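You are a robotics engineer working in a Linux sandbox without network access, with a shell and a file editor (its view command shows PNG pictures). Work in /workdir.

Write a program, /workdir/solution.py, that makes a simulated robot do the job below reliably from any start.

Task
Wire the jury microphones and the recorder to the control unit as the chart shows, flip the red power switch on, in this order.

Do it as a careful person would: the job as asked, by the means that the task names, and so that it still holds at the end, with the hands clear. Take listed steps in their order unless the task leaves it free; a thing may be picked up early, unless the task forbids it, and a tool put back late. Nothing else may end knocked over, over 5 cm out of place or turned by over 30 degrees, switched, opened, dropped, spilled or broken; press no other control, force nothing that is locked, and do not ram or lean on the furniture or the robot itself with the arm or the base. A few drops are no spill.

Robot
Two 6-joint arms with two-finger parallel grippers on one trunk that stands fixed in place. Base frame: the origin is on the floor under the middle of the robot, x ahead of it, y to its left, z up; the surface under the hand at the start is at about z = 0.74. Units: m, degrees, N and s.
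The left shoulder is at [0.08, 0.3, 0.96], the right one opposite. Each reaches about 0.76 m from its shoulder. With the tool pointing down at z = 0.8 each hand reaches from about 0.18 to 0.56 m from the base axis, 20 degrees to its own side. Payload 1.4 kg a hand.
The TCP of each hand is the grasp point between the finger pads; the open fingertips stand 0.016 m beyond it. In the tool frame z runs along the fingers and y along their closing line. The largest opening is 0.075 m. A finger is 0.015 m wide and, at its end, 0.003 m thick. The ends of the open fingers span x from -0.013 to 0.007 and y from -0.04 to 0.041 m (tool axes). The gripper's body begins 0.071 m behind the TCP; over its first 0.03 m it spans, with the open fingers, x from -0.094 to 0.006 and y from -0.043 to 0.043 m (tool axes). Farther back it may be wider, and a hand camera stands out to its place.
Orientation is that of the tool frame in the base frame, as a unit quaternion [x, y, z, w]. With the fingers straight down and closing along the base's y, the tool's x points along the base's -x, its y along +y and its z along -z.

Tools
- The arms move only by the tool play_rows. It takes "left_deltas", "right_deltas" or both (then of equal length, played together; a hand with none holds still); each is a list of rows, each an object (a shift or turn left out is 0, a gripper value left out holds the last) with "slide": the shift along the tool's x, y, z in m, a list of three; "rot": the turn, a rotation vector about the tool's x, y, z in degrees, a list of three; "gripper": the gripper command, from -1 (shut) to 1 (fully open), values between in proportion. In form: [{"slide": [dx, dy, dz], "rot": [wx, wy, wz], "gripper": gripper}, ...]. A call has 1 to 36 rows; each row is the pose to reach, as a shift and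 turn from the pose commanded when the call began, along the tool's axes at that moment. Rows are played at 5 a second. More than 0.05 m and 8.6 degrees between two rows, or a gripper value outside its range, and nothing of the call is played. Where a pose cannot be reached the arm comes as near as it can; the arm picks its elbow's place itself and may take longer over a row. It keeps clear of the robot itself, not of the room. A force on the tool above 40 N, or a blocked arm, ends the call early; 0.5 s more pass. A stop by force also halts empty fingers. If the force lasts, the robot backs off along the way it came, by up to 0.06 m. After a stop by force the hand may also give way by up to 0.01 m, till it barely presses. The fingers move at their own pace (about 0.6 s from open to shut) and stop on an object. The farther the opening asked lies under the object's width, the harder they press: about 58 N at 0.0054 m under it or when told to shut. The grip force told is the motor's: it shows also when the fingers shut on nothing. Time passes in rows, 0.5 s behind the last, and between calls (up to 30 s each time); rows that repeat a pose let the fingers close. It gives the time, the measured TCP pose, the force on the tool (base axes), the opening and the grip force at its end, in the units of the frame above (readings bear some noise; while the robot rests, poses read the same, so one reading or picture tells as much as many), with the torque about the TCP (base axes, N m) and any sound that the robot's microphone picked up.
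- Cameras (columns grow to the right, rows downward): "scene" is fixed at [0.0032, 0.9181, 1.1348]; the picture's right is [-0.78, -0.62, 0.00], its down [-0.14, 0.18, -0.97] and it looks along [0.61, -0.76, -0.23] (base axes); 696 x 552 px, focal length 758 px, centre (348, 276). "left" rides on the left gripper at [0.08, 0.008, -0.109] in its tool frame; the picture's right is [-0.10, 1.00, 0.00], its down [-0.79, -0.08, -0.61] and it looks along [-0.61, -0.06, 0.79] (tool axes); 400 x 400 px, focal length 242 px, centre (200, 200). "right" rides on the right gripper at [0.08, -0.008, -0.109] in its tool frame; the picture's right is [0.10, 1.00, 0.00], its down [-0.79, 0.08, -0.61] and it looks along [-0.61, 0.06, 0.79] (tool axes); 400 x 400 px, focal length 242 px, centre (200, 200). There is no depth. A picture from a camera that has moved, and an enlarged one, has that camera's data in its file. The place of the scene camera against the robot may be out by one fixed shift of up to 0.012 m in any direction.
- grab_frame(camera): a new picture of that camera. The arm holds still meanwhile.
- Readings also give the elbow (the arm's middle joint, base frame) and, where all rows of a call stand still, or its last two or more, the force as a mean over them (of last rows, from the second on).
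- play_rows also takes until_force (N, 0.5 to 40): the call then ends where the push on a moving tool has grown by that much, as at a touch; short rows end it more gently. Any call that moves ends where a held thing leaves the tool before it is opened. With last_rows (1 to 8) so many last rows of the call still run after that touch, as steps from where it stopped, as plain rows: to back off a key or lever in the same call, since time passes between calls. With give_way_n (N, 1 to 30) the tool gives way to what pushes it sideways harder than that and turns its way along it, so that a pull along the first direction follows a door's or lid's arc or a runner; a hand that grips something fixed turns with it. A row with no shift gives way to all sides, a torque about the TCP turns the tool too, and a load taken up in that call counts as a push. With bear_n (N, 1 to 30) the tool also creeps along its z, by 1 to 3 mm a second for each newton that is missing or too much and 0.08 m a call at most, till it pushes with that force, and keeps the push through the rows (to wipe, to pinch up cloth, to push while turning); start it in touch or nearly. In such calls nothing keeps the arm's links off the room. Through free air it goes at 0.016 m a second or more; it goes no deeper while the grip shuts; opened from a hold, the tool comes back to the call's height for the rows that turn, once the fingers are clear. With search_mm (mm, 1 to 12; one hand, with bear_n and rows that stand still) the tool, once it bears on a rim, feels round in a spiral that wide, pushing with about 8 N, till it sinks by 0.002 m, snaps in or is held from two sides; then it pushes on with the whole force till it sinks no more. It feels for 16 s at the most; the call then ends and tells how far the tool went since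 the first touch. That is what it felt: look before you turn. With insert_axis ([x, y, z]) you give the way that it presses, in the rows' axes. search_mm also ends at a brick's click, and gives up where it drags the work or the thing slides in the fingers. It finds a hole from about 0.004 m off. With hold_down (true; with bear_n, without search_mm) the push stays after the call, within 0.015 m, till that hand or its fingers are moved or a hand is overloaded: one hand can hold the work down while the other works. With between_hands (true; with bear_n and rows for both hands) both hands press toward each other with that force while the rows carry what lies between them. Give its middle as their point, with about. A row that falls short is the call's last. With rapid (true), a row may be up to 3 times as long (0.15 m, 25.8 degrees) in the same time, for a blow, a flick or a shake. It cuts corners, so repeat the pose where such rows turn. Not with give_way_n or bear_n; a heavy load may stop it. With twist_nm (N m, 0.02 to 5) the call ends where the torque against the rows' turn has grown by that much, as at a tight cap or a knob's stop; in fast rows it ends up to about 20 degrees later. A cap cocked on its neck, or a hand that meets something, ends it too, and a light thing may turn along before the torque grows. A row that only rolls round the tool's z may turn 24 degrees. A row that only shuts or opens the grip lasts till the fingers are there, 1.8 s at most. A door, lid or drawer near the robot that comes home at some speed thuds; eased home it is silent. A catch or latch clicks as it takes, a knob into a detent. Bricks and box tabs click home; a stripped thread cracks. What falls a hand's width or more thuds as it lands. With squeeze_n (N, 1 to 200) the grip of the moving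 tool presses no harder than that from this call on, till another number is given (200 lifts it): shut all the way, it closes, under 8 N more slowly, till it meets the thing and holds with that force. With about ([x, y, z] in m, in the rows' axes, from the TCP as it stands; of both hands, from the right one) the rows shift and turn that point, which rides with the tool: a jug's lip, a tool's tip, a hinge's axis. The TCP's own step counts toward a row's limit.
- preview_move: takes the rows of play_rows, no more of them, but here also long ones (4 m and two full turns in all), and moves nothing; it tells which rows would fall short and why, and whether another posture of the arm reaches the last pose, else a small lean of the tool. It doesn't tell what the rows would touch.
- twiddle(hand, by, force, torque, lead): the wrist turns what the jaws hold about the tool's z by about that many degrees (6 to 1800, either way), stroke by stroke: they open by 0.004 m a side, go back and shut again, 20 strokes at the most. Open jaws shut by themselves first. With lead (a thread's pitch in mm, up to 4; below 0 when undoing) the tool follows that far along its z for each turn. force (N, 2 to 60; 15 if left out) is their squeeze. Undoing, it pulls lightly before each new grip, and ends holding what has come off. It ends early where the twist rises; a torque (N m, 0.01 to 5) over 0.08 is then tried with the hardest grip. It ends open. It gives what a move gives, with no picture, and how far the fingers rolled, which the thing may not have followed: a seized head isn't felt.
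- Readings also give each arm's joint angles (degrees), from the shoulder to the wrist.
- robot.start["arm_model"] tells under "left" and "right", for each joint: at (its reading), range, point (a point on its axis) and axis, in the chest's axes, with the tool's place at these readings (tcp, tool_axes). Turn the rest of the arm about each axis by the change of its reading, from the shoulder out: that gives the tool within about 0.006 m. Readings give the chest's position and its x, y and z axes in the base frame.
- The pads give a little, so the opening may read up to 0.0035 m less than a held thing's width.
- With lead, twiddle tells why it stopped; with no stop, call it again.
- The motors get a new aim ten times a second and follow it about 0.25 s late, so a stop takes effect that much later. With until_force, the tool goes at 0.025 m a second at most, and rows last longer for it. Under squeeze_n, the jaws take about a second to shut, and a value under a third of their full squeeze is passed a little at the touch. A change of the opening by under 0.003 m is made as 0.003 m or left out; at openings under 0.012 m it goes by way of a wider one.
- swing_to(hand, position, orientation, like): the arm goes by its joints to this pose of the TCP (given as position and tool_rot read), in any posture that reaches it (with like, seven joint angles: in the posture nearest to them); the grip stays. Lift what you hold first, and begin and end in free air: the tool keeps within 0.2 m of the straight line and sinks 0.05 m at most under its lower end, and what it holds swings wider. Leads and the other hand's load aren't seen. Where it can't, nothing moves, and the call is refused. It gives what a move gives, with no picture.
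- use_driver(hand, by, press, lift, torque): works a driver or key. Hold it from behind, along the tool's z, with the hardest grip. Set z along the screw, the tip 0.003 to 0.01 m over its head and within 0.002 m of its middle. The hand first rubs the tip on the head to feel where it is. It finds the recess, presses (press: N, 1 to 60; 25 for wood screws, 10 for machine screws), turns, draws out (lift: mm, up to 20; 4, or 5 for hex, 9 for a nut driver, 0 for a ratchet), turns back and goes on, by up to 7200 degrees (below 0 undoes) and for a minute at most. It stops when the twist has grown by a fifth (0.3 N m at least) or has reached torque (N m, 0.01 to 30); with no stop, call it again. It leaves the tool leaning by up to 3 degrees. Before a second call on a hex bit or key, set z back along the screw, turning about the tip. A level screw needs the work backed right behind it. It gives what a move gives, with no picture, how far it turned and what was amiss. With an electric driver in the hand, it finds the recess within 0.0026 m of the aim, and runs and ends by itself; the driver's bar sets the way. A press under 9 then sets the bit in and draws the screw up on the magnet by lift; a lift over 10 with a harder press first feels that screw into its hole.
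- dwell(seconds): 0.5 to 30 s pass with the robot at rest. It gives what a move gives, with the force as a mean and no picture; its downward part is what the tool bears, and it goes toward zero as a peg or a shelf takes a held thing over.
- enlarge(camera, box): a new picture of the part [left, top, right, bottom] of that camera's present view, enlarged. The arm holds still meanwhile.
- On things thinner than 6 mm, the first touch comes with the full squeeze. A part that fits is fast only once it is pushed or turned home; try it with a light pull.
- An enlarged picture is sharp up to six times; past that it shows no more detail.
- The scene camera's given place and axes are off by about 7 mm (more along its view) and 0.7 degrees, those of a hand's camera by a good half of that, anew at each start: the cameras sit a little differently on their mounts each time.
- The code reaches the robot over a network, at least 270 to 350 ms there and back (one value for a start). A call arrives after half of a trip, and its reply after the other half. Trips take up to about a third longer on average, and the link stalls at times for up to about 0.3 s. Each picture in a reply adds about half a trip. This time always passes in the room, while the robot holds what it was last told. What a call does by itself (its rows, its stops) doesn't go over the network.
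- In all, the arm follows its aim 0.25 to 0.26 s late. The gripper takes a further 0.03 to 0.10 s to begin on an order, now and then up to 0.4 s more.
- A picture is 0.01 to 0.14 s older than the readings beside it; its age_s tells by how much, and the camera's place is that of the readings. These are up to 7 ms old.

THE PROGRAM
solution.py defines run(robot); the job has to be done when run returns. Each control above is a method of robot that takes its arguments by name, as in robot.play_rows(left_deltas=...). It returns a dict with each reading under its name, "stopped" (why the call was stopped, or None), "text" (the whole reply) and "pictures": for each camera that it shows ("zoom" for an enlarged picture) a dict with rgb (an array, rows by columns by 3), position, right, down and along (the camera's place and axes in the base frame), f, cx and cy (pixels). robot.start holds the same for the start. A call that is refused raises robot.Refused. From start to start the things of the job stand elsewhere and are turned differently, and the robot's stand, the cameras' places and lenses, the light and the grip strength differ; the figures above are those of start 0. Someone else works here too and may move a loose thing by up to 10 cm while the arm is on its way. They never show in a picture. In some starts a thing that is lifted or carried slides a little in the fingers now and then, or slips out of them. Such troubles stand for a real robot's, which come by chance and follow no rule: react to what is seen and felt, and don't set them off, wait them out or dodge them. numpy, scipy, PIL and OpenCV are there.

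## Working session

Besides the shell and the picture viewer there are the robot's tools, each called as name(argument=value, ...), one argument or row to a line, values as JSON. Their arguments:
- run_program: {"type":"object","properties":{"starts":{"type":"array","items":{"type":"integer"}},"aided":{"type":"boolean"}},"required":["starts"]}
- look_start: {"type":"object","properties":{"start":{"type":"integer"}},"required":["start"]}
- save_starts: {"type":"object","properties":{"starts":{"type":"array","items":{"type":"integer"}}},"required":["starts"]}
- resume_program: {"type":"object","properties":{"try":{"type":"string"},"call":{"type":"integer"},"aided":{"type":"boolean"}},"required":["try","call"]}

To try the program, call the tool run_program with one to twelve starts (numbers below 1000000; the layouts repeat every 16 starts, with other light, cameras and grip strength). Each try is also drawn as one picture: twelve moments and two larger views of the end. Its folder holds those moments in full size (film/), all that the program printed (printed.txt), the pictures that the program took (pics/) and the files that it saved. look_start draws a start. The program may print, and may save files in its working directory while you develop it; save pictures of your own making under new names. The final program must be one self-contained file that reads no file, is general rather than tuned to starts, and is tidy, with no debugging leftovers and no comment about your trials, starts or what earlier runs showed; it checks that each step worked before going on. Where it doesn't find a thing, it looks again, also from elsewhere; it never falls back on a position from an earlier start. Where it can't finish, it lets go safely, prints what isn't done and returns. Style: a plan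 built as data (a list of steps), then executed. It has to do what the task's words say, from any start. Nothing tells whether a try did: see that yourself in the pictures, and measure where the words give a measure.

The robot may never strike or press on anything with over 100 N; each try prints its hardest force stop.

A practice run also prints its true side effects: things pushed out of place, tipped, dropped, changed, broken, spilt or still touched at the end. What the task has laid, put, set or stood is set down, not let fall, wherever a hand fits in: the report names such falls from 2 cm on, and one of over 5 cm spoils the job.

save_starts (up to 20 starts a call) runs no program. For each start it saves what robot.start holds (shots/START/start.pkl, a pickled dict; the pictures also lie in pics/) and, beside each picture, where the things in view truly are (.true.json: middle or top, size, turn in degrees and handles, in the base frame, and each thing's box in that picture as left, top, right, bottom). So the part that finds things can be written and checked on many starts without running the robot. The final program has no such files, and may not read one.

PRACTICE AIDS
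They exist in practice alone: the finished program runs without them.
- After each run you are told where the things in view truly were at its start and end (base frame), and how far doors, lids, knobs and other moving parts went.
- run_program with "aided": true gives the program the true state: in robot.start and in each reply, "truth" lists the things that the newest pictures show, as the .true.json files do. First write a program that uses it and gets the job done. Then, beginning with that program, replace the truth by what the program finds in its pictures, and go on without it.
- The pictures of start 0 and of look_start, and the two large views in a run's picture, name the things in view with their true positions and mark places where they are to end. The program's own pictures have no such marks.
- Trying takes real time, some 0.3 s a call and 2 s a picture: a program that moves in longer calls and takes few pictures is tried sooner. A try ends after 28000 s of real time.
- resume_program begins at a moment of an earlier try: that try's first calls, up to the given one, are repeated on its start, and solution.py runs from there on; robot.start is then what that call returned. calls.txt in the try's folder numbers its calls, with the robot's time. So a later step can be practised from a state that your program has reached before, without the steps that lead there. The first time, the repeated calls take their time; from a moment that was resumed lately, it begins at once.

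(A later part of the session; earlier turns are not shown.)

```bash
cd /workdir && cat src/p4_boxes.py
```

```text
# ------------------------------------------------- boxes and arm calibration

WINDOW = np.array([17, -17, 29, -16]) * MM  # left, right, top and bottom of a socket with its label


@functools.lru_cache(maxsize=None)
def socket_template(dark, label, colour, pitch):
    """How a socket and its label look, filtered as the pictures are."""
    fine = 0.2 * MM
    left, _, top, _ = WINDOW
    rows, columns = window_grid(WINDOW, pitch).shape[:2]
    face, plate, hole, ink, line = (70, 125, 65, 190, 170) if dark else (135, 82, 62, 55, 140)
    image = np.full((round(rows * pitch / fine), round(columns * pitch / fine)), face, np.uint8)

    def pixel(offset, height):
        return round((left - offset) / fine), round((top - height) / fine)

    cv2.rectangle(image, pixel(*PLATE / 2), pixel(*-PLATE / 2), plate, -1)
    for shade, thickness in ((hole, -1), (line, 3)):
        if colour == "blue":
            cv2.rectangle(image, pixel(*SLOT / 2), pixel(*-SLOT / 2), shade, thickness)
        else:
            cv2.circle(image, pixel(0, 0), round(RING / 2 / fine), shade, thickness)
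    x0, y0 = pixel(LABEL_WIDTH[label] / 2, LABEL_BAND[1])
    x1, y1 = pixel(-LABEL_WIDTH[label] / 2, LABEL_BAND[0])
    image[lettering(label, (x0, y0, x1, y1), image.shape)] = ink
    image = cv2.resize(image.astype(np.float32), (columns, rows), interpolation=cv2.INTER_AREA)
    return band_pass(image, np.ones_like(image), pitch)


def lettering(text, frame, shape):
    """A mask of this shape with the text stretched to fill a frame."""
    letters = np.zeros((120, 400), np.uint8)
    cv2.putText(letters, text, (20, 90), cv2.FONT_HERSHEY_SIMPLEX, 2.6, 255, 10)
    x, y, w, h = cv2.boundingRect(letters)
    sx, sy = (frame[2] - frame[0]) / w, (frame[3] - frame[1]) / h
    place = np.array([[sx, 0, frame[0] - x * sx], [0, sy, frame[1] - y * sy]])
    return cv2.warpAffine(letters, place, shape[::-1]) > 127


def window_grid(bounds, pitch):
    """The points of a window on a box's front, in a socket's frame, one for each pixel."""
    left, right, top, bottom = bounds
    columns, rows = np.round(np.array([left - right, top - bottom]) / pitch + 1e-6).astype(int)
    offsets, heights = np.meshgrid(left - (np.arange(columns) + 0.5) * pitch, top - (np.arange(rows) + 0.5) * pitch)
    return np.stack([np.zeros_like(offsets), offsets, heights], -1)


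def band_pass(image, mask, pitch):
    def blur(sigma):
        return cv2.GaussianBlur(image * mask, (0, 0), sigma) / (cv2.GaussianBlur(mask, (0, 0), sigma) + 1e-3)
    return blur(0.9 * MM / pitch) - blur(6 * MM / pitch)


def match_socket(picture, kind, label, socket, margins, pitch, visible):
    """Look for a socket in its front's plane around this pose. Gives (score, point) of the matches, best first."""
    across, upward = np.round(np.array(margins) / pitch).astype(int)
    grid = window_grid(WINDOW + np.array([across, -across, upward, -upward]) * pitch, pitch)
    pixels = picture.project(socket.apply(grid))
    usable = (picture.read("bare", pixels) > 0.99).astype(np.float32)
    scores = masked_match(band_pass(picture.read("grey", pixels), usable, pitch), usable,
                          socket_template(kind.dark, label, kind.sockets[label][1], pitch), visible)
    rows, columns = np.nonzero((scores > 0.55) & (scores == ndimage.maximum_filter(scores, 9)))
    points = socket.apply(np.stack([0 * rows, across - columns, upward - rows], -1) * pitch)
    return sorted(zip(scores[rows, columns], points), key=lambda match: -match[0])


def sight_sockets(picture, kind, label):
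    """All sockets of this look in a picture, best first. No place is assumed."""
    found = []
    for x, yaw, y in itertools.product(np.arange(0.42, 0.63, 0.025), np.radians([-14, 0, 14]),
                                       picture.pose.p[1] + np.arange(-0.3, 0.31, 0.12)):
        found += match_socket(picture, kind, label, level_pose(x, y, TABLE + SOCKET_HEIGHT, yaw),
                              (0.062, 0.05), 1.2 * MM, 0.45)
    distinct = []
    for score, point in sorted(found, key=lambda match: -match[0]):
        if all(np.linalg.norm(picture.project(point) - picture.project(other)) > 12 * MM * picture.scale(point)
               for _, other in distinct):
            distinct.append((score, point))
    return distinct


def sight_boxes(picture, kind):
    """All boxes of this kind in a picture, best first, as (score, {label: where its socket is seen})."""
    sockets = [sight_sockets(picture, kind, label) for label in kind.sockets]
    offsets = [offset for offset, _ in kind.sockets.values()]
    boxes = []
    for matches in itertools.product(*sockets):
        scores, points = zip(*matches)
        x = np.mean(points, axis=0)[0]
        rays = np.array(points) - picture.pose.p
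        points = picture.pose.p + rays * (x - picture.pose.p[0]) / rays[:, :1]
        spacing = offsets[0] - offsets[-1]
        if np.linalg.norm(points[0] - points[-1] - [0, spacing, 0]) <= 0.25 * spacing:
            boxes.append((np.mean(scores), dict(zip(kind.sockets, points))))
    return sorted(boxes, key=lambda box: -box[0])


def socket_edges(kind, label):
    """Points on a socket's printed edges in the box's frame, with outward normals and the kind of each edge."""
    offset, colour = kind.sockets[label]
    places, normals, signs = [], [], []
    outlines = [(PLATE, 3.8 * MM, 5, -1 if kind.dark else 1)]
    if colour == "blue":
        outlines.append((SLOT, 2.2 * MM, 3, 0))
    else:
        for angle in np.arange(12) * np.pi / 6:
            normals.append([np.cos(angle), np.sin(angle)])
            places.append(np.array(normals[-1]) * RING / 2)
            signs.append(0)
    for size, corner, count, sign in outlines:
        for normal in np.array([[1, 0], [-1, 0], [0, 1], [0, -1]]):
            for share in np.linspace(-1, 1, count):
                places.append(normal * size / 2 + share * normal[::-1] * (size / 2 - corner))
                normals.append(normal)
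                signs.append(sign)
    points = np.insert(np.array(places) + [offset, SOCKET_HEIGHT], 0, 0, axis=1)
    return points, np.insert(np.array(normals, float), 0, 0, axis=1), np.array(signs)


class Room:
    """The boxes' places and both arms' errors, estimated together by an iterated Kalman filter."""

    VIEW_SPREAD = np.r_[[0.8 * MM] * 3, np.radians([0.25] * 3)]
    BOX_SPREAD = np.array([0.05, 0.05, 0.3, 0.8 * MM, 0.01])  # x, y, yaw, and the lift and roll from a cable beneath

    def __init__(self, arms):
        self.arms = arms
        size = len(Arm.ERROR_SPREAD)
        self.index = {side: np.arange(size) + k * size for k, side in enumerate(arms)}
        self.index.update({name: np.arange(5) + len(arms) * size + 5 * k for k, name in enumerate(BOXES)})
        spread = np.concatenate([Arm.ERROR_SPREAD] * len(arms) + [self.BOX_SPREAD] * len(BOXES))
        self.state, self.covariance = np.zeros(len(spread)), np.diag(spread ** 2)
        self.known = set()
        self.plugged = {}

    def box(self, name, state=None):
        """A box's frame: under the middle of its front, x into the box, y to the left."""
        x, y, yaw, lift, roll = (self.state if state is None else state)[self.index[name]]
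        return level_pose(x, y, TABLE + lift, yaw) @ Pose(turn([roll, 0, 0]), np.zeros(3))

    def socket(self, name, label, state=None):
        return self.box(name, state).advanced(0, BOXES[name].sockets[label][0], SOCKET_HEIGHT)

    def free_sockets(self, name):
        return [label for label in BOXES[name].sockets if (name, label) not in self.plugged]

    def in_open(self, points):
        """Whether these points of the table lie in front of the row of boxes."""
        clear = points[..., 0] < max(self.box(name).p[0] for name in self.known) + 0.04
        for name in self.known:
            local = self.box(name).inverse().apply(points)
            clear &= (local[..., 0] < -3 * MM) | (np.abs(local[..., 1]) > BOXES[name].width / 2 + 15 * MM)
        for socket in self.plugged:
            local = self.socket(*socket).inverse().apply(points)
            clear &= (local[..., 0] < -28 * MM) | (np.abs(local[..., 1]) > 28 * MM)
        return clear

    def beneath(self, points):
        """Whether these points of the table lie under a box."""
        return np.any([(np.abs(self.box(name).advanced(x=BOX_DEPTH / 2).inverse().apply(points)[..., :2])
                        < np.array([BOX_DEPTH, BOXES[name].width]) / 2 - 3 * MM).all(-1) for name in self.known], axis=0)

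    def nearest_socket(self, point, colour):
        sockets = [(name, label) for name, kind in BOXES.items() for label, (_, takes) in kind.sockets.items() if takes == colour]
        return min(sockets, key=lambda socket: np.linalg.norm(self.socket(*socket).p - point))

    def front_line(self, right=-1.0, left=1.0):
        """How far forward the boxes stand between these two values of y."""
        fronts = np.vstack([self.box(name).apply(np.linspace(-0.5, 0.5, 5)[:, None] * [0, BOXES[name].width, 0]) for name in BOXES])
        beside = np.maximum(right - fronts[:, 1], fronts[:, 1] - left).clip(0)
        return fronts[beside <= beside.min() + 0.05, 0].min()

    def clearance(self, points):
        """The least distance of these points from the boxes and the plugs in them; below 0 if one is inside."""
        blocks = [(self.box(name).advanced(x=BOX_DEPTH / 2), [BOX_DEPTH, BOXES[name].width, 2 * BOX_HEIGHT])
                  for name in self.known]
        blocks += [(self.socket(*socket).advanced(x=-kind.stiff / 2), [kind.stiff, kind.width + 4 * MM, kind.height])
                   for socket, kind in self.plugged.items()]
        least = np.inf
        for middle, size in blocks:
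            beyond = np.abs(middle.inverse().apply(points)) - np.array(size) / 2
            least = min(least, (np.linalg.norm(beyond.clip(0), axis=1) + beyond.max(1).clip(None, 0)).min())
        return least

    def loosen(self, name, shift, angle):
        """Allow for a box having moved."""
        self.covariance[self.index[name], self.index[name]] += np.square([shift, shift, angle, 0.3 * MM, 0.003])

    def follow(self, name, label, plug):
        """Take a box to have gone along with the plug that was pushed into it."""
        front = level_pose(*plug.p, plug.yaw).advanced(y=-BOXES[name].sockets[label][0])
        self.state[self.index[name][:3]] = *front.p[:2], plug.yaw
        self.loosen(name, 3 * MM, 0.04)

    def find_again(self, picture, name):
        """Look for a box that has been moved, by a free socket that no other box accounts for."""
        kind = BOXES[name]
        others = [self.socket(other, label).p for other in self.known - {name} for label in BOXES[other].sockets]
        for label in self.free_sockets(name):
            for score, point in sight_sockets(picture, kind, label)[:3]:
                point = picture.on_plane(picture.project(point), TABLE + SOCKET_HEIGHT)
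                shift = point - self.socket(name, label).p
                if (score > kind.least_score and np.linalg.norm(shift) < 0.13
                        and np.linalg.norm(others - point, axis=1).min() > 25 * MM):
                    before = self.state.copy(), self.covariance.copy()
                    self.state[self.index[name][:2]] += shift[:2]
                    self.loosen(name, 20 * MM, 0.2)
                    if any(seen == name for seen, _ in self.observe([picture], reach=12 * MM)):
                        return True
                    self.state, self.covariance = before
        return False

    def _place_camera(self, picture, state, view):
        picture.arm.errors = state[self.index[picture.arm.side]]
        picture.pose = (picture.arm.corrected(picture.read_tool, picture.joints) @ picture.arm.mount).nudged(view)

    def _solve(self, pictures, marks, state):
        """Fit the state and this view's own error to marks (picture, box, points, normals, pixels, sigma)."""
        size = len(self.state)
        information = np.zeros((size + 6, size + 6))
        information[:size, :size] = np.linalg.inv(self.covariance)
        information[size:, size:] = np.diag(self.VIEW_SPREAD ** -2)
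        prior = np.r_[self.state, np.zeros(6)]
        for limit in (None, None, 12, 6, 4, 4):
            total, pull = information.copy(), information @ (prior - state)
            for picture in pictures:
                self._place_camera(picture, state, state[size:])
            misfits = []
            for picture, name, points, normals, pixels, sigma in marks:
                box = self.box(name, state)
                points = box.apply(points)
                misfit = ((pixels - picture.project(points)) * normals).sum(1) / sigma
                slopes = picture.slopes(points, normals) / sigma
                by_view = np.hstack([-slopes, np.cross(slopes, points - picture.pose.p)])
                rows = np.zeros((len(points), size + 6))
                rows[:, size:] = by_view
                rows[:, self.index[picture.arm.side]] = by_view @ picture.arm.error_slopes(
                    picture.read_tool, picture.joints, picture.pose.p)
                by_turn = np.cross(points - box.p, slopes)
                rows[:, self.index[name]] = np.c_[slopes[:, :2], by_turn[:, 2], slopes[:, 2], by_turn @ box.R[:, 0]]
                weight = 1 / (1 + np.abs(misfit) / 3) if limit is None else tukey(misfit, limit)
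                total += rows.T @ (weight[:, None] * rows)
                pull += rows.T @ (weight * misfit)
                misfits.append(misfit)
            state = state + np.linalg.solve(total, pull)
        for picture in pictures:
            self._place_camera(picture, state, state[size:])
        surprise = (state - prior) @ information @ (state - prior)
        return state, np.linalg.inv(total)[:size, :size], misfits, surprise

    @staticmethod
    def _point_mark(picture, name, label, seen, sigma):
        point = np.array([0, BOXES[name].sockets[label][0], SOCKET_HEIGHT])
        return (picture, name, np.array([point] * 2), np.eye(2), np.array([picture.project(seen)] * 2),
                sigma * picture.scale(seen))

    def introduce(self, picture, sightings):
        """Start from rough sightings {name: {label: point}} of boxes, then measure them."""
        marks = []
        for name, sockets in sightings.items():
            if name not in self.known:
                index = self.index[name]
                self.state[index] = [*np.mean(list(sockets.values()), axis=0)[:2], 0, 0, 0]
                self.covariance[index, :] = self.covariance[:, index] = 0
                self.covariance[index, index] = self.BOX_SPREAD ** 2
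            marks += [self._point_mark(picture, name, label, point, 1.2 * MM) for label, point in sockets.items()]
        state = self._solve([picture], marks, np.r_[self.state, np.zeros(6)])[0]
        seen = self.observe([picture], sightings, state=state)
        self.known.update(name for name, _ in seen)
        return seen

    def observe(self, pictures, names=None, reach=10 * MM, depths=(0,), state=None):
        """Measure the sockets that these pictures, all from one pose, show. Gives the sockets that were seen."""
        size = len(self.state)
        state = np.r_[self.state, np.zeros(6)] if state is None else state
        sockets, marks = [], []
        for picture, name in itertools.product(pictures, sorted(self.known if names is None else names)):
            self._place_camera(picture, state, state[size:])
            for label in self.free_sockets(name):
                socket = self.socket(name, label, state)
                pixel, facing = picture.project(socket.p), unit(socket.p - picture.pose.p) @ socket.R[:, 0]
                if facing < 0.45 or (pixel < 0).any() or (pixel > picture.rgb.shape[1::-1]).any():
                    continue
                matches = [match for depth in depths for match in match_socket(
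                    picture, BOXES[name], label, socket.advanced(depth), (reach, min(reach, 16 * MM)), 0.5 * MM, 0.28)]
                for _, point in sorted(matches, key=lambda match: -match[0])[:1]:
                    sockets.append((picture, name, label))
                    marks.append(self._point_mark(picture, name, label, point, 0.6 * MM))
        for search in (1.6 * MM, 1.0 * MM, 0.7 * MM):
            if not sockets:
                break
            state = self._solve(pictures, marks, state)[0]
            marks = [self._edge_marks(*socket, state, search) for socket in sockets]
        seen = set()
        if sockets:
            state, covariance, misfits, surprise = self._solve(pictures, marks, state)
            for (_, name, label), mark, misfit in zip(sockets, marks, misfits):
                normals = mark[3][np.abs(misfit) < 2.5]
                if len(normals) >= 10 and (np.abs(normals) > 0.7).sum(0).min() >= 3:
                    seen.add((name, label))
            if seen and surprise < 80:
                self.state, self.covariance = state[:size], covariance
                return seen
        for picture in pictures:
            self._place_camera(picture, self.state, np.zeros(6))
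        return set()

    def _edge_marks(self, picture, name, label, state, search):
        box = self.box(name, state)
        local, outwards, signs = socket_edges(BOXES[name], label)
        points, outwards = box.apply(local), outwards @ box.R.T
        pixels, normals = picture.edge_normals(points, np.cross(outwards, box.R[:, 0]), outwards)
        scale = picture.scale(points.mean(0))
        offset, strength = picture.find_edges("grey", pixels, normals, max(1.5, search * scale), signs,
                                              length=np.where(signs == 0, 0.8, 1.6) * MM * scale, mask="bare")
        good = (strength > 1.5) & ((signs != 0) | (scale > 2.5 / MM))
        pixels = pixels + offset[:, None] * normals
        return picture, name, local[good], normals[good], pixels[good], 0.25 + 0.04 * MM * scale
```

```bash
cd /workdir && cat src/p5_plugs.py src/p6_grasps.py
```

```text
# --------------------------------------------------------------------- plugs

def ring(x, radius, count=16):
    angles = (np.arange(count) + 0.5) * 2 * np.pi / count
    return np.c_[np.full(count, x), radius * np.cos(angles), radius * np.sin(angles)]


class PlugKind:
    """A plug's shape as convex clouds. Its frame lies in the middle of the body's front, x toward the tip."""

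    def __init__(self, colour, length, width, height, rounding, relief, tip):
        self.colour, self.length, self.width, self.height, self.tip = colour, length, width, height, tip[0]
        self.metal = np.array(list(itertools.product((0, 1), (-0.6, 0.6), (-0.6, 0.6)))) * tip
        if colour == "red":
            radius = (width / 2 - rounding) / np.cos(np.pi / 8)
            core = np.vstack([ring(-rounding, radius, 8), ring(rounding - length, radius, 8)])
        else:
            half = np.array([length, width, height]) / 2 - rounding
            core = np.array(list(itertools.product((-1, 1), repeat=3))) * half - [length / 2, 0, 0]
        ball = unit(np.array([way for way in itertools.product((-1, 0, 1), repeat=3) if any(way)], float))
        self.body = (core[:, None] + rounding * ball).reshape(-1, 3)
        relief_length, thick, thin = relief
        self.tail = length + relief_length
        self.stiff = self.tail + 12 * MM
        self.relief = np.vstack([ring(-length, thick), ring(-self.tail, thin)])
        self.stub = np.vstack([ring(-self.tail, thin), ring(-self.tail - 25 * MM, thin + 2 * MM)])
        self.middle = np.array([-length / 2, 0, 0])


PLUGS = {
    "blue": PlugKind("blue", 30 * MM, 17 * MM, 14 * MM, 1.8 * MM, np.array([11, 4.75, 3]) * MM, np.array([12, 12, 8.4]) * MM),
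    "red": PlugKind("red", 30 * MM, 13.5 * MM, 13.5 * MM, 0.3 * MM, np.array([11, 4.75, 3]) * MM, np.array([29, 6.2, 6.2]) * MM),
}


def hull_of(picture, cloud):
    """The corners of a convex cloud's outline, as points and as pixels."""
    pixels = picture.project(cloud).astype(np.float32)
    order = cv2.convexHull(pixels, returnPoints=False)[:, 0]
    return cloud[order], pixels[order]


def plug_outline(picture, kind, pose):
    """Points along the plug's outline, their pixels and outward pixel normals."""
    hulls = [hull_of(picture, pose.apply(cloud)) for cloud in (kind.body, kind.relief, kind.stub)]
    margin = 0.8 * MM * picture.scale(pose.p)
    outline = []
    for hull, count in zip(hulls, (72, 24)):
        corners, pixels = hull
        sides = np.roll(pixels, -1, 0) - pixels
        lengths = np.linalg.norm(sides, axis=1)
        ends = np.cumsum(lengths)
        for place in (np.arange(count) + 0.5) * ends[-1] / count:
            k = np.searchsorted(ends, place)
            share = 1 - (ends[k] - place) / lengths[k]
            pixel = pixels[k] + share * sides[k]
            if all(other is hull or cv2.pointPolygonTest(other[1], tuple(map(float, pixel)), True) < -margin
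                   for other in hulls):
                point = corners[k] + share * (corners[(k + 1) % len(corners)] - corners[k])
                outline.append(np.r_[point, sides[k, 1] / lengths[k], -sides[k, 0] / lengths[k]])
    points, normals = np.hsplit(np.array(outline), [3])
    return points, picture.project(points), normals


def fit_plug(pictures, kind, prior, spread, start=None, reaches=(3, 3, 2, 1.5, 1, 0.7, 0.7)):
    """Fit a plug's outline, with a prior pose and its spread about the body's middle in the plug's axes.

    Gives the pose and the share of the visible outline that agrees with it.
    """
    pose = start or prior
    axes = np.kron(np.eye(2), prior.R)
    information = axes @ np.diag(np.asarray(spread) ** -2.0) @ axes.T
    for reach in reaches:
        middle = pose.apply(kind.middle)
        total = information.copy()
        pull = information @ np.r_[prior.apply(kind.middle) - middle, turn_vector(prior.R @ pose.R.T)]
        agreed = []
        for picture in pictures:
            scale = picture.scale(middle)
            points, pixels, normals = plug_outline(picture, kind, pose)
            search = max(reach * MM * scale, 1.5)
            offset, strength = picture.find_edges(kind.colour, pixels, normals, search, -1, length=0.5 * MM * scale)
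            sigma = 0.4 + 0.15 * MM * scale
            visible = picture.read("free", pixels + 3 * normals) > 0.99
            found = pixels + offset[:, None] * normals
            inside, outside = (picture.read(kind.colour, found + way * (1.5 + sigma) * normals) for way in (-1, 1))
            usable = visible & (outside < 0.6 * inside)
            weight = usable * np.clip(strength / 6 - 0.5, 0, 1) * tukey(offset, 1.1 * search) / sigma ** 2
            slopes = picture.slopes(points, normals)
            slopes = np.hstack([slopes, np.cross(points - middle, slopes)])
            total += slopes.T @ (weight[:, None] * slopes)
            pull += slopes.T @ (weight * offset)
            agreed += list(((weight > 0) & (np.abs(offset) < 2 * sigma))[visible])
        step = np.linalg.solve(total, pull)
        pose = Pose(pose.R, middle).nudged(step).advanced(*-kind.middle)
    return pose, np.sum(agreed) / max(len(agreed), 20)


def fit_held(picture, kind, held):
    """Fit a plug that the pads have squared up; it may have slid or pivoted between them. Poses in the tool frame."""
    side = np.array([0.0, 1.0, 0.0])
    across = held.R[:, np.abs(held.R[1]).argmax()]
    middle = held.apply(kind.middle) * (1 - side)
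    squared = Pose(turn(np.cross(across * np.sign(across[1]), side)) @ held.R, middle).advanced(*-kind.middle)
    prior = picture.tool @ squared
    on_side = abs(held.R[1, 2]) > 0.7
    shift, angle = np.array([0.25, 3]) * MM, np.radians([4, 0.3])
    spread = np.r_[2.5 * MM, shift[::-1] if on_side else shift, np.radians(1), angle[::-1] if on_side else angle]
    upward = prior.R[:, 1 if on_side else 2]
    fits = [fit_plug([picture], kind, prior, spread, start=prior.shifted(lift * MM * upward)) for lift in (0, 3, -3, 6, -6)]
    pose, agreed = max(fits, key=lambda fit: fit[1])
    return picture.tool.inverse() @ pose, agreed


def slide_outline(picture, kind, pose, reach):
    """Slide the plug's outline over the picture, at its height. Gives the best score and the pose there."""
    _, pixels, normals = plug_outline(picture, kind, pose)
    middle, name = pose.apply(kind.middle), "is " + kind.colour
    pitch = MM * picture.scale(middle)
    steps = np.arange(-reach / MM, reach / MM + 0.1) * pitch
    shifts = np.stack(np.meshgrid(steps, steps), -1).reshape(-1, 1, 2)
    inside, outside = (picture.read(name, pixels + shifts + way * 1.3 * pitch * normals) for way in (-1, 1))
    cable, tip = (picture.read(name, picture.project(pose.apply(np.outer(places, [1, 0, 0]))) + shifts).mean(1)
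                  for places in (-kind.tail + np.array([6, 3, 0, -3]) * MM, np.array([8, 10, 12]) * MM))
    scores = 0.8 * (inside * (1 - 0.7 * outside)).mean(1) + 0.2 * (cable - tip)
    best = picture.on_plane(picture.project(middle) + shifts[scores.argmax(), 0], middle[2])
    return scores.max(), pose.shifted(best - middle)


@dataclass
class Plug:
    """A loose plug as it was last seen."""
    kind: PlugKind
    pose: Pose
    score: float
    anchor: np.ndarray = None  # where its cable is pinned under a box

    @property
    def middle(self):
        return self.pose.apply(self.kind.middle)

    @property
    def roll(self):
        """How far it is rolled from lying flat, in degrees; a round plug lies flat on any side."""
        if self.kind.width == self.kind.height:
            return 0.0
        return np.degrees(wrap(2 * np.arctan2(self.pose.R[2, 1], self.pose.R[2, 2])) / 2)


LYING = np.r_[20 * MM, 20 * MM, 1.5 * MM, np.radians([6, 3, 25])]


def sight_plugs(picture, kind, allowed):
    """The plugs of this kind that lie on the table, at places that the given test allows."""
    mask = (picture.channel("is " + kind.colour) * picture.channel("free")).astype(np.uint8)
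    tried, plugs = [], []
    for _ in range(2):
        thickness = cv2.GaussianBlur(cv2.distanceTransform(mask, cv2.DIST_L2, 5), (0, 0), 1.5)
        rows, columns = np.nonzero((thickness > 2) & (thickness == ndimage.maximum_filter(thickness, 7)))
        middles = picture.on_plane(np.c_[columns, rows].astype(float), TABLE + kind.height / 2)
        radii = thickness[rows, columns] / picture.scale(middles)
        for radius, middle in sorted(zip(radii, middles), key=lambda spot: -spot[0]):
            if radius < 3.8 * MM or not allowed(middle) or any(np.linalg.norm(middle - spot) < 7 * MM for spot in tried):
                continue
            tried.append(middle)
            guesses = [slide_outline(picture, kind, level_pose(*middle, yaw).advanced(*-kind.middle), 10 * MM)
                       for yaw in np.radians(np.arange(0, 360, 12))]
            pose = max(guesses, key=lambda guess: guess[0])[1]
            pose, agreed = fit_plug([picture], kind, pose, LYING, reaches=(2.5, 2, 1.5, 1.5))
            plugs.append(Plug(kind, pose, (slide_outline(picture, kind, pose, MM)[0] + agreed) / 2))
            cv2.fillConvexPoly(mask, np.round(hull_of(picture, pose.apply(kind.body))[1]).astype(np.int32), 0)
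    return plugs


def distinct_plugs(plugs, least=0.55):
    kept = []
    for plug in sorted(plugs, key=lambda plug: -plug.score):
        if plug.score > least and all(np.linalg.norm(plug.middle - other.middle) > 13 * MM for other in kept):
            kept.append(plug)
    return kept


CABLE_HEIGHT = TABLE + 3 * MM
STRIDE = 6 * MM
LEASH = 150 * MM


def cable_start(picture, plug):
    """Where a plug's cable leaves it and its heading there, as complex numbers in the table's plane."""
    points = plug.pose.apply(plug.kind.stub[[0, 16]] * [1, 0, 0])
    here, beyond = picture.on_plane(picture.project(points), CABLE_HEIGHT)
    return complex(*here[:2]), complex(*unit(beyond - here)[:2])


def on_table(places):
    return np.stack([places.real, places.imag, np.full(places.shape, CABLE_HEIGHT)], -1)


def follow_cable(picture, plug, in_open, distance):
    """Follow a plug's cable by a beam search. For each stride, gives the length and the paths with their costs, best first."""
    def miss(places):
        points = on_table(places)
        pixels = picture.project(points)
        other = picture.read("is red" if plug.kind.colour == "blue" else "is blue", pixels)
        shown = picture.read("free", pixels) * (1 - other) * in_open(points)
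        return (1 - picture.read("is " + plug.kind.colour, pixels)) * (0.3 + 0.7 * shown)

    bends = np.radians([-36, -22, -12, -5, 0, 5, 12, 22, 36])
    place, heading = cable_start(picture, plug)
    paths = (place + 1j * heading * np.arange(-1, 2) * MM)[:, None] + [-STRIDE * heading, 0]
    costs = np.zeros(3)
    for length in np.arange(STRIDE, distance, STRIDE):
        steps = np.diff(paths[:, -2:]) * np.exp(1j * bends)
        places = paths[:, -1:] + steps
        costs = costs[:, None] + 2.5 * bends ** 2 + miss(places) + miss(places - steps / 2)
        order = np.argsort(costs, axis=None)
        cells = np.round(places / (2.5 * MM)) + 1e4 * np.round(np.angle(steps) / 0.2)
        keep = order[np.sort(np.unique(cells.ravel()[order], return_index=True)[1])[:1500]]
        paths, costs = np.c_[paths[keep // len(bends)], places.ravel()[keep]], costs.ravel()[keep]
        yield length, paths, costs


def find_anchor(pictures, plug, room):
    """The point a leash's length along a plug's cable, if the cable has run under a box by then."""
    ends = [list(follow_cable(picture, plug, room.in_open, LEASH))[-1] for picture in pictures]
    _, paths, _ = min(ends, key=lambda end: end[2][0])
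    points = on_table(paths[0])
    return points[-1] if room.beneath(points).sum() > 2 else None


def trace_cable(picture, plug, ends, in_open):
    """How badly a lead's length of cable from one plug fits to ending at each of the others."""
    goals, goal_headings = np.array([cable_start(picture, end) for end in ends]).T[:, :, None]
    best = np.full(len(ends), np.inf)
    for length, paths, costs in follow_cable(picture, plug, in_open, 1.25 * CABLE):
        places, headings = paths[:, -1], (paths[:, -1] - paths[:, -2]) / STRIDE
        arrival = (np.abs(places - goals) / (4 * MM)) ** 2 + (np.abs(headings + goal_headings) / 0.5) ** 2
        best = np.minimum(best, (costs + arrival).min(1) + ((length - CABLE) / (18 * MM)) ** 2)
    return best


def side_by_side(one, other):
    """How unlike the two ends of a lead that was laid down in a U these plugs lie."""
    along, across, _ = one.pose.R.T @ (other.middle - one.middle)
    return ((along / (20 * MM)) ** 2 + ((abs(across) - 55 * MM) / (14 * MM)) ** 2
            + (wrap(one.pose.yaw - other.pose.yaw) / 0.3) ** 2)


def pairings(items):
    """All ways to pair these items off; of an odd number, one is paired with itself."""
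    if len(items) % 2:
        for spare in items:
            for rest in pairings([item for item in items if item != spare]):
                yield [(spare, spare)] + rest
    elif not items:
        yield []
    else:
        for mate in items[1:]:
            for rest in pairings([item for item in items[1:] if item != mate]):
                yield [(items[0], mate)] + rest


# -------------------------------------------------------------------- grasps

GRASP_TILT = 30
GRASP_BACK = 25 * MM  # from the front of a plug's body to the fingertips' rear corner
CARRY_HEIGHT = TABLE + 45 * MM
PINCH_GAP = 15 * MM
AIMS = np.array([(0, 0), (0, 1.8), (0, -1.8), (1.8, 0), (-1.8, 0)]) * MM  # sideways and upward of a socket as seen


def hand_points(arm, gap):
    """Points all over the fingers, the gripper's body and the camera, in the tool frame."""
    shares = np.linspace(0, 1, 4)[:, None, None]
    fingers = [(part[:4] + shares * (part[4:] - part[:4])).reshape(-1, 3) for part in hand_parts(gap)]
    camera = arm.mount.apply(np.array(list(itertools.product((-16, 16), (-16, 16), (-26, 4)))) * MM)
    return np.vstack(fingers + [camera])


@dataclass
class Grasp:
    """A way to take a plug. held is the plug's pose in the tool frame once the pads have squared it up."""
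    arm: Arm
    kind: PlugKind
    tool: Pose
    rise: np.ndarray
    gap: float
    held: Pose
    run_in: float = 0.0  # how far ahead of the grasp the fingers come down, to slide in beneath a crossing cable
    run_out: float = 0.0  # how far the plug is drawn back before it is lifted

    @property
    def heading(self):
        return level_pose(0, 0, 0, np.radians(hand_numbers(self.tool)[4])).R[:, 0]

    @property
    def start(self):
        return self.tool.shifted(self.run_in * self.heading)

    def tool_for(self, plug_pose):
        return plug_pose @ self.held.inverse()

    def resting(self, plug_pose):
        """The tool's pose for laying the plug down below this pose, with room for the fingers to open."""
        tool = self.tool_for(plug_pose)
        points = np.vstack([plug_pose.apply(self.kind.body), tool.apply(hand_points(self.arm, self.kind.width + 10 * MM))])
        return tool.shifted(UP * (TABLE + 2.5 * MM - points[:, 2].min()))

    @property
    def plug(self):
        return self.arm.tool @ self.held


def make_grasp(arm, plug, tilt, twist, lean, gap, floor):
    """The grasp with the hand at these angles to the plug, and its lower fingertip this high over the table."""
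    backward = abs(twist) > 90
    tool = hand_pose(0, 0, 0, tilt, np.degrees(wrap(plug.pose.yaw + np.radians(twist))), lean)
    squared = Pose(tool.R @ hand_pose(0, 0, 0, tilt).R.T, plug.middle)
    height = TABLE + floor + (gap / 2 + 2 * MM) * abs(np.sin(np.radians(lean)))
    depth = min(5.5 * MM, plug.middle[2] - height)
    corner = squared.apply([plug.kind.length / 2 - GRASP_BACK, 0, -depth])
    tool = tool.shifted(corner - tool.apply(FINGERTIP))
    lying = (squared @ level_pose(0, 0, 0, np.pi * backward)).advanced(*-plug.kind.middle)
    return Grasp(arm, plug.kind, tool, squared.R[:, 2], gap, tool.inverse() @ lying)


def lanes(corner, heading, along, across):
    """A grid of points on either side of a line through this corner, as [side, along, across]."""
    frame = level_pose(*corner, np.arctan2(heading[1], heading[0]))
    return frame.apply([[[(x, side * y, 0) for y in across] for x in along] for side in (-1, 1)])


def clutter(picture, plug, grasp):
    """The share of the table under the closing fingers that cables cover, and whether another plug is in their way."""
    own = hull_of(picture, plug.pose.apply(np.vstack([plug.kind.body, plug.kind.relief])))[1]
    corner = grasp.tool.apply(FINGERTIP)
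    margin = 2 * MM * picture.scale(corner)
    across = np.linspace(plug.kind.width / 2 + 3 * MM, grasp.gap / 2 + 3 * MM, 6)
    shares = []
    for name, height, run in (("is lead", 4 * MM, 0), ("is plug", 9 * MM, grasp.run_in)):
        along = np.arange(min(run, 0) - 6 * MM, max(run, 0) + 11 * MM, 2 * MM)
        pixels = picture.project(lanes([*corner[:2], TABLE + height], grasp.heading, along, across)).reshape(-1, 2)
        apart = [cv2.pointPolygonTest(own, tuple(map(float, pixel)), True) < -margin for pixel in pixels]
        shares.append(picture.read(name, pixels) * apart)
    return shares[0].mean(), shares[1].sum() > 2


def crossings(picture, plug):
    """The places along a plug's axis where another cable comes up to it; none unless it does so on both sides."""
    along = np.arange(-plug.kind.tail - 4 * MM, plug.kind.tip + 12 * MM, 1.5 * MM)
    across = plug.kind.width / 2 + np.array([5, 7, 9]) * MM
    points = lanes(plug.pose.p + UP * 6 * MM, plug.pose.R[:, 0], along, across)
    cable = picture.sample("is lead", points) > picture.sample("is plug", points) + 0.5
    hits = ndimage.maximum_filter1d(cable, 3, axis=1).all(2)
    return along[hits.any(0) & hits.any(1).all()]


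def cable_grips(picture, plug, in_open):
    """Places to pinch a plug's cable, as (cost, point, heading toward the plug): in the clear, beyond what crosses it."""
    *_, (_, paths, _) = follow_cable(picture, plug, in_open, 0.11)
    points = on_table(paths[0, 1:])
    headings = -unit(np.gradient(points, axis=0))
    beside = [picture.sample("is lead", lanes(point, heading, np.arange(-12, 13, 2) * MM, np.arange(6, 13, 2) * MM))
              for point, heading in zip(points, headings)]
    crossed = np.array([sides.max((1, 2)).min() > 0.5 for sides in beside]) & (np.arange(len(points)) < 11)
    shown = ndimage.uniform_filter1d(picture.sample("is " + plug.kind.colour, points), 3)
    return [(k / 5 + 40 * beside[k].mean() + 3 * crossed[k:].any(), points[k], headings[k])
            for k in range(2, len(points) - 1) if shown[k] > 0.8]


def trailed(middle, grip, shift):
    """Where a plug ends up when its cable is drawn from this point by this shift."""
    leash = np.linalg.norm(middle - grip)
    for share in np.linspace(0, 1, 12):
        middle = grip + share * shift + leash * unit(middle - grip - share * shift)
    return middle


def overhead(point, heading, lead=0.0):
    """Poses from which a hand's camera looks steeply down on a point, the steepest first."""
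    frame = level_pose(*point, np.radians(heading))
    return [hand_pose(*frame.apply([lead + ahead, 0, 0.09]), tilt, heading) for ahead, tilt in ((0.03, 0), (0.01, 10), (-0.02, 20))]


class Push:
    """Pushes a held plug along its axis with a chosen force, by leading the soft joints."""

    # What the wrist gives, for each newton, beyond what the readings show.
    GIVE_BACK, GIVE_DOWN, GIVE_PITCH = 0.25 * MM, 0.15 * MM, 0.14
    # Small motions that free a stuck plug: sideways and upward in mm, pitch and yaw in degrees.
    STILL = [(0, 0, 0, 0)]
    SEEKING = [(4, 0, 0, 0), (0, 2, 0, 0), (-4, 0, 0, 0), (0, -2, 0, 0)] + STILL
    ROCKING = [[(0, 0, -2.5, 0), (0, 0, 2.5, 0)] + STILL, [(0, 0, 0, 5), (0, 0, 0, -5)] + STILL]

    def __init__(self, grasp):
        self.grasp, self.arm = grasp, grasp.arm
        self.force = 0.0
        self.slack = self.arm.slack
        self.arm.clicked = False

    def bear(self, aim, motions):
        """Push toward this pose of the plug. Gives how far the plug has stayed behind it, or None after a stop."""
        load = self.arm.yielding(self.grasp.plug.p, self.force * aim.R[:, 0]) @ self.slack
        commands = []
        for sideways, upward, pitch, yaw in motions:
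            rocked = Pose(turn(np.radians([0, pitch - self.GIVE_PITCH * self.force, yaw])),
                          np.array([0, sideways * MM, upward * MM + self.GIVE_DOWN * self.force]))
            commands += [self.arm.as_read(self.grasp.tool_for(aim @ rocked)) @ load] * min(2, len(motions))
        if self.arm.steer(*commands, stride=8 * MM):
            return -aim.inverse().apply(self.grasp.plug.p)[0]
        return None

    def feed(self, mouth):
        """Bring the tip into the socket with little force. Gives whether it went in."""
        for _ in range(25):
            ahead = mouth.inverse().apply(self.grasp.plug.p)[0]
            depth = self.grasp.kind.tip + ahead - self.GIVE_BACK * self.force
            if depth > 6 * MM:
                return True
            if self.force > 5.5:
                break
            lag = self.bear(mouth.advanced(x=ahead + 4 * MM), self.SEEKING if self.force > 3 else self.STILL)
            if lag is None:
                break
            if depth < -6 * MM:
                self.slack = self.slack.toward(self.arm.slack, 0.5)
            else:
                self.force = max(0.0, self.force + 0.2 * lag / MM)
        return False

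    def press(self, height):
        """Press harder and harder, going along with the box if it slides, until the plug clicks or the force is spent."""
        start, spent = self.grasp.plug, 0
        for stroke in range(70):
            plug = self.grasp.plug
            if self.arm.clicked or spent > 3 or start.inverse().apply(plug.p)[0] > self.grasp.kind.tip + 0.12:
                return
            aim = level_pose(*plug.p[:2], height, plug.yaw).advanced(x=2 * MM)
            lag = self.bear(aim, self.ROCKING[stroke % 2] if self.force > 10 else self.STILL)
            if lag is None:
                return
            if lag > -2 * MM:
                limit = self.arm.strongest(plug.p, aim.R[:, 0])
                spent += self.force >= limit - 0.5
                self.force = min(limit, self.force + 1.5)

    def relax(self):
        if not self.force:
            return
        eased = self.arm.read_tool.shifted(-self.GIVE_BACK * self.force * self.grasp.plug.R[:, 0])
        self.arm.steer(eased @ self.slack, stride=15 * MM)
        self.force = 0.0
        self.arm.steer(self.arm.read_tool)

    def is_stuck(self):
        """Whether the socket holds the plug against a pull that is too light to drag the box."""
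        self.relax()
        start = self.grasp.plug
        self.arm.steer(self.arm.command.shifted(-11 * MM * start.R[:, 0]), stride=5 * MM)
        followed = -start.inverse().apply(self.grasp.plug.p)[0]
        self.arm.steer(self.arm.read_tool)
        return followed < 5 * MM


# -------------------------------------------------------------------- switch

KNOB = np.array([35, 0, 67]) * MM  # the middle of its travel, in the control unit's frame
KNOB_SIZE = np.array([16, 12, 18]) * MM
KNOB_TRAVEL = 14 * MM


def sight_knob(picture, box):
    """The pose of the switch's knob and whether it stands at ON, the right end of its dark plate; None if unseen."""
    knob = box.advanced(*KNOB)
    count, _, sizes, centres = cv2.connectedComponentsWithStats(picture.channel("is red").astype(np.uint8))
    for blob in range(1, count):
        middle = picture.on_plane(centres[blob], knob.p[2])
        area = sizes[blob, cv2.CC_STAT_AREA] / picture.scale(middle) ** 2
        if np.linalg.norm(middle - knob.p) < 30 * MM and 150 * MM ** 2 < area < 480 * MM ** 2:
            knob = Pose(box.R, middle)
            beside = np.array(list(itertools.product((-7, -4, -1), (12, 15, 18), (-9,)))) * MM
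            left, right = (np.median(picture.sample("grey", knob.apply(beside * [1, way, 1]))) for way in (1, -1))
            if min(left, right) < 0.7 * max(left, right):
                return knob, left < right
    return None
```

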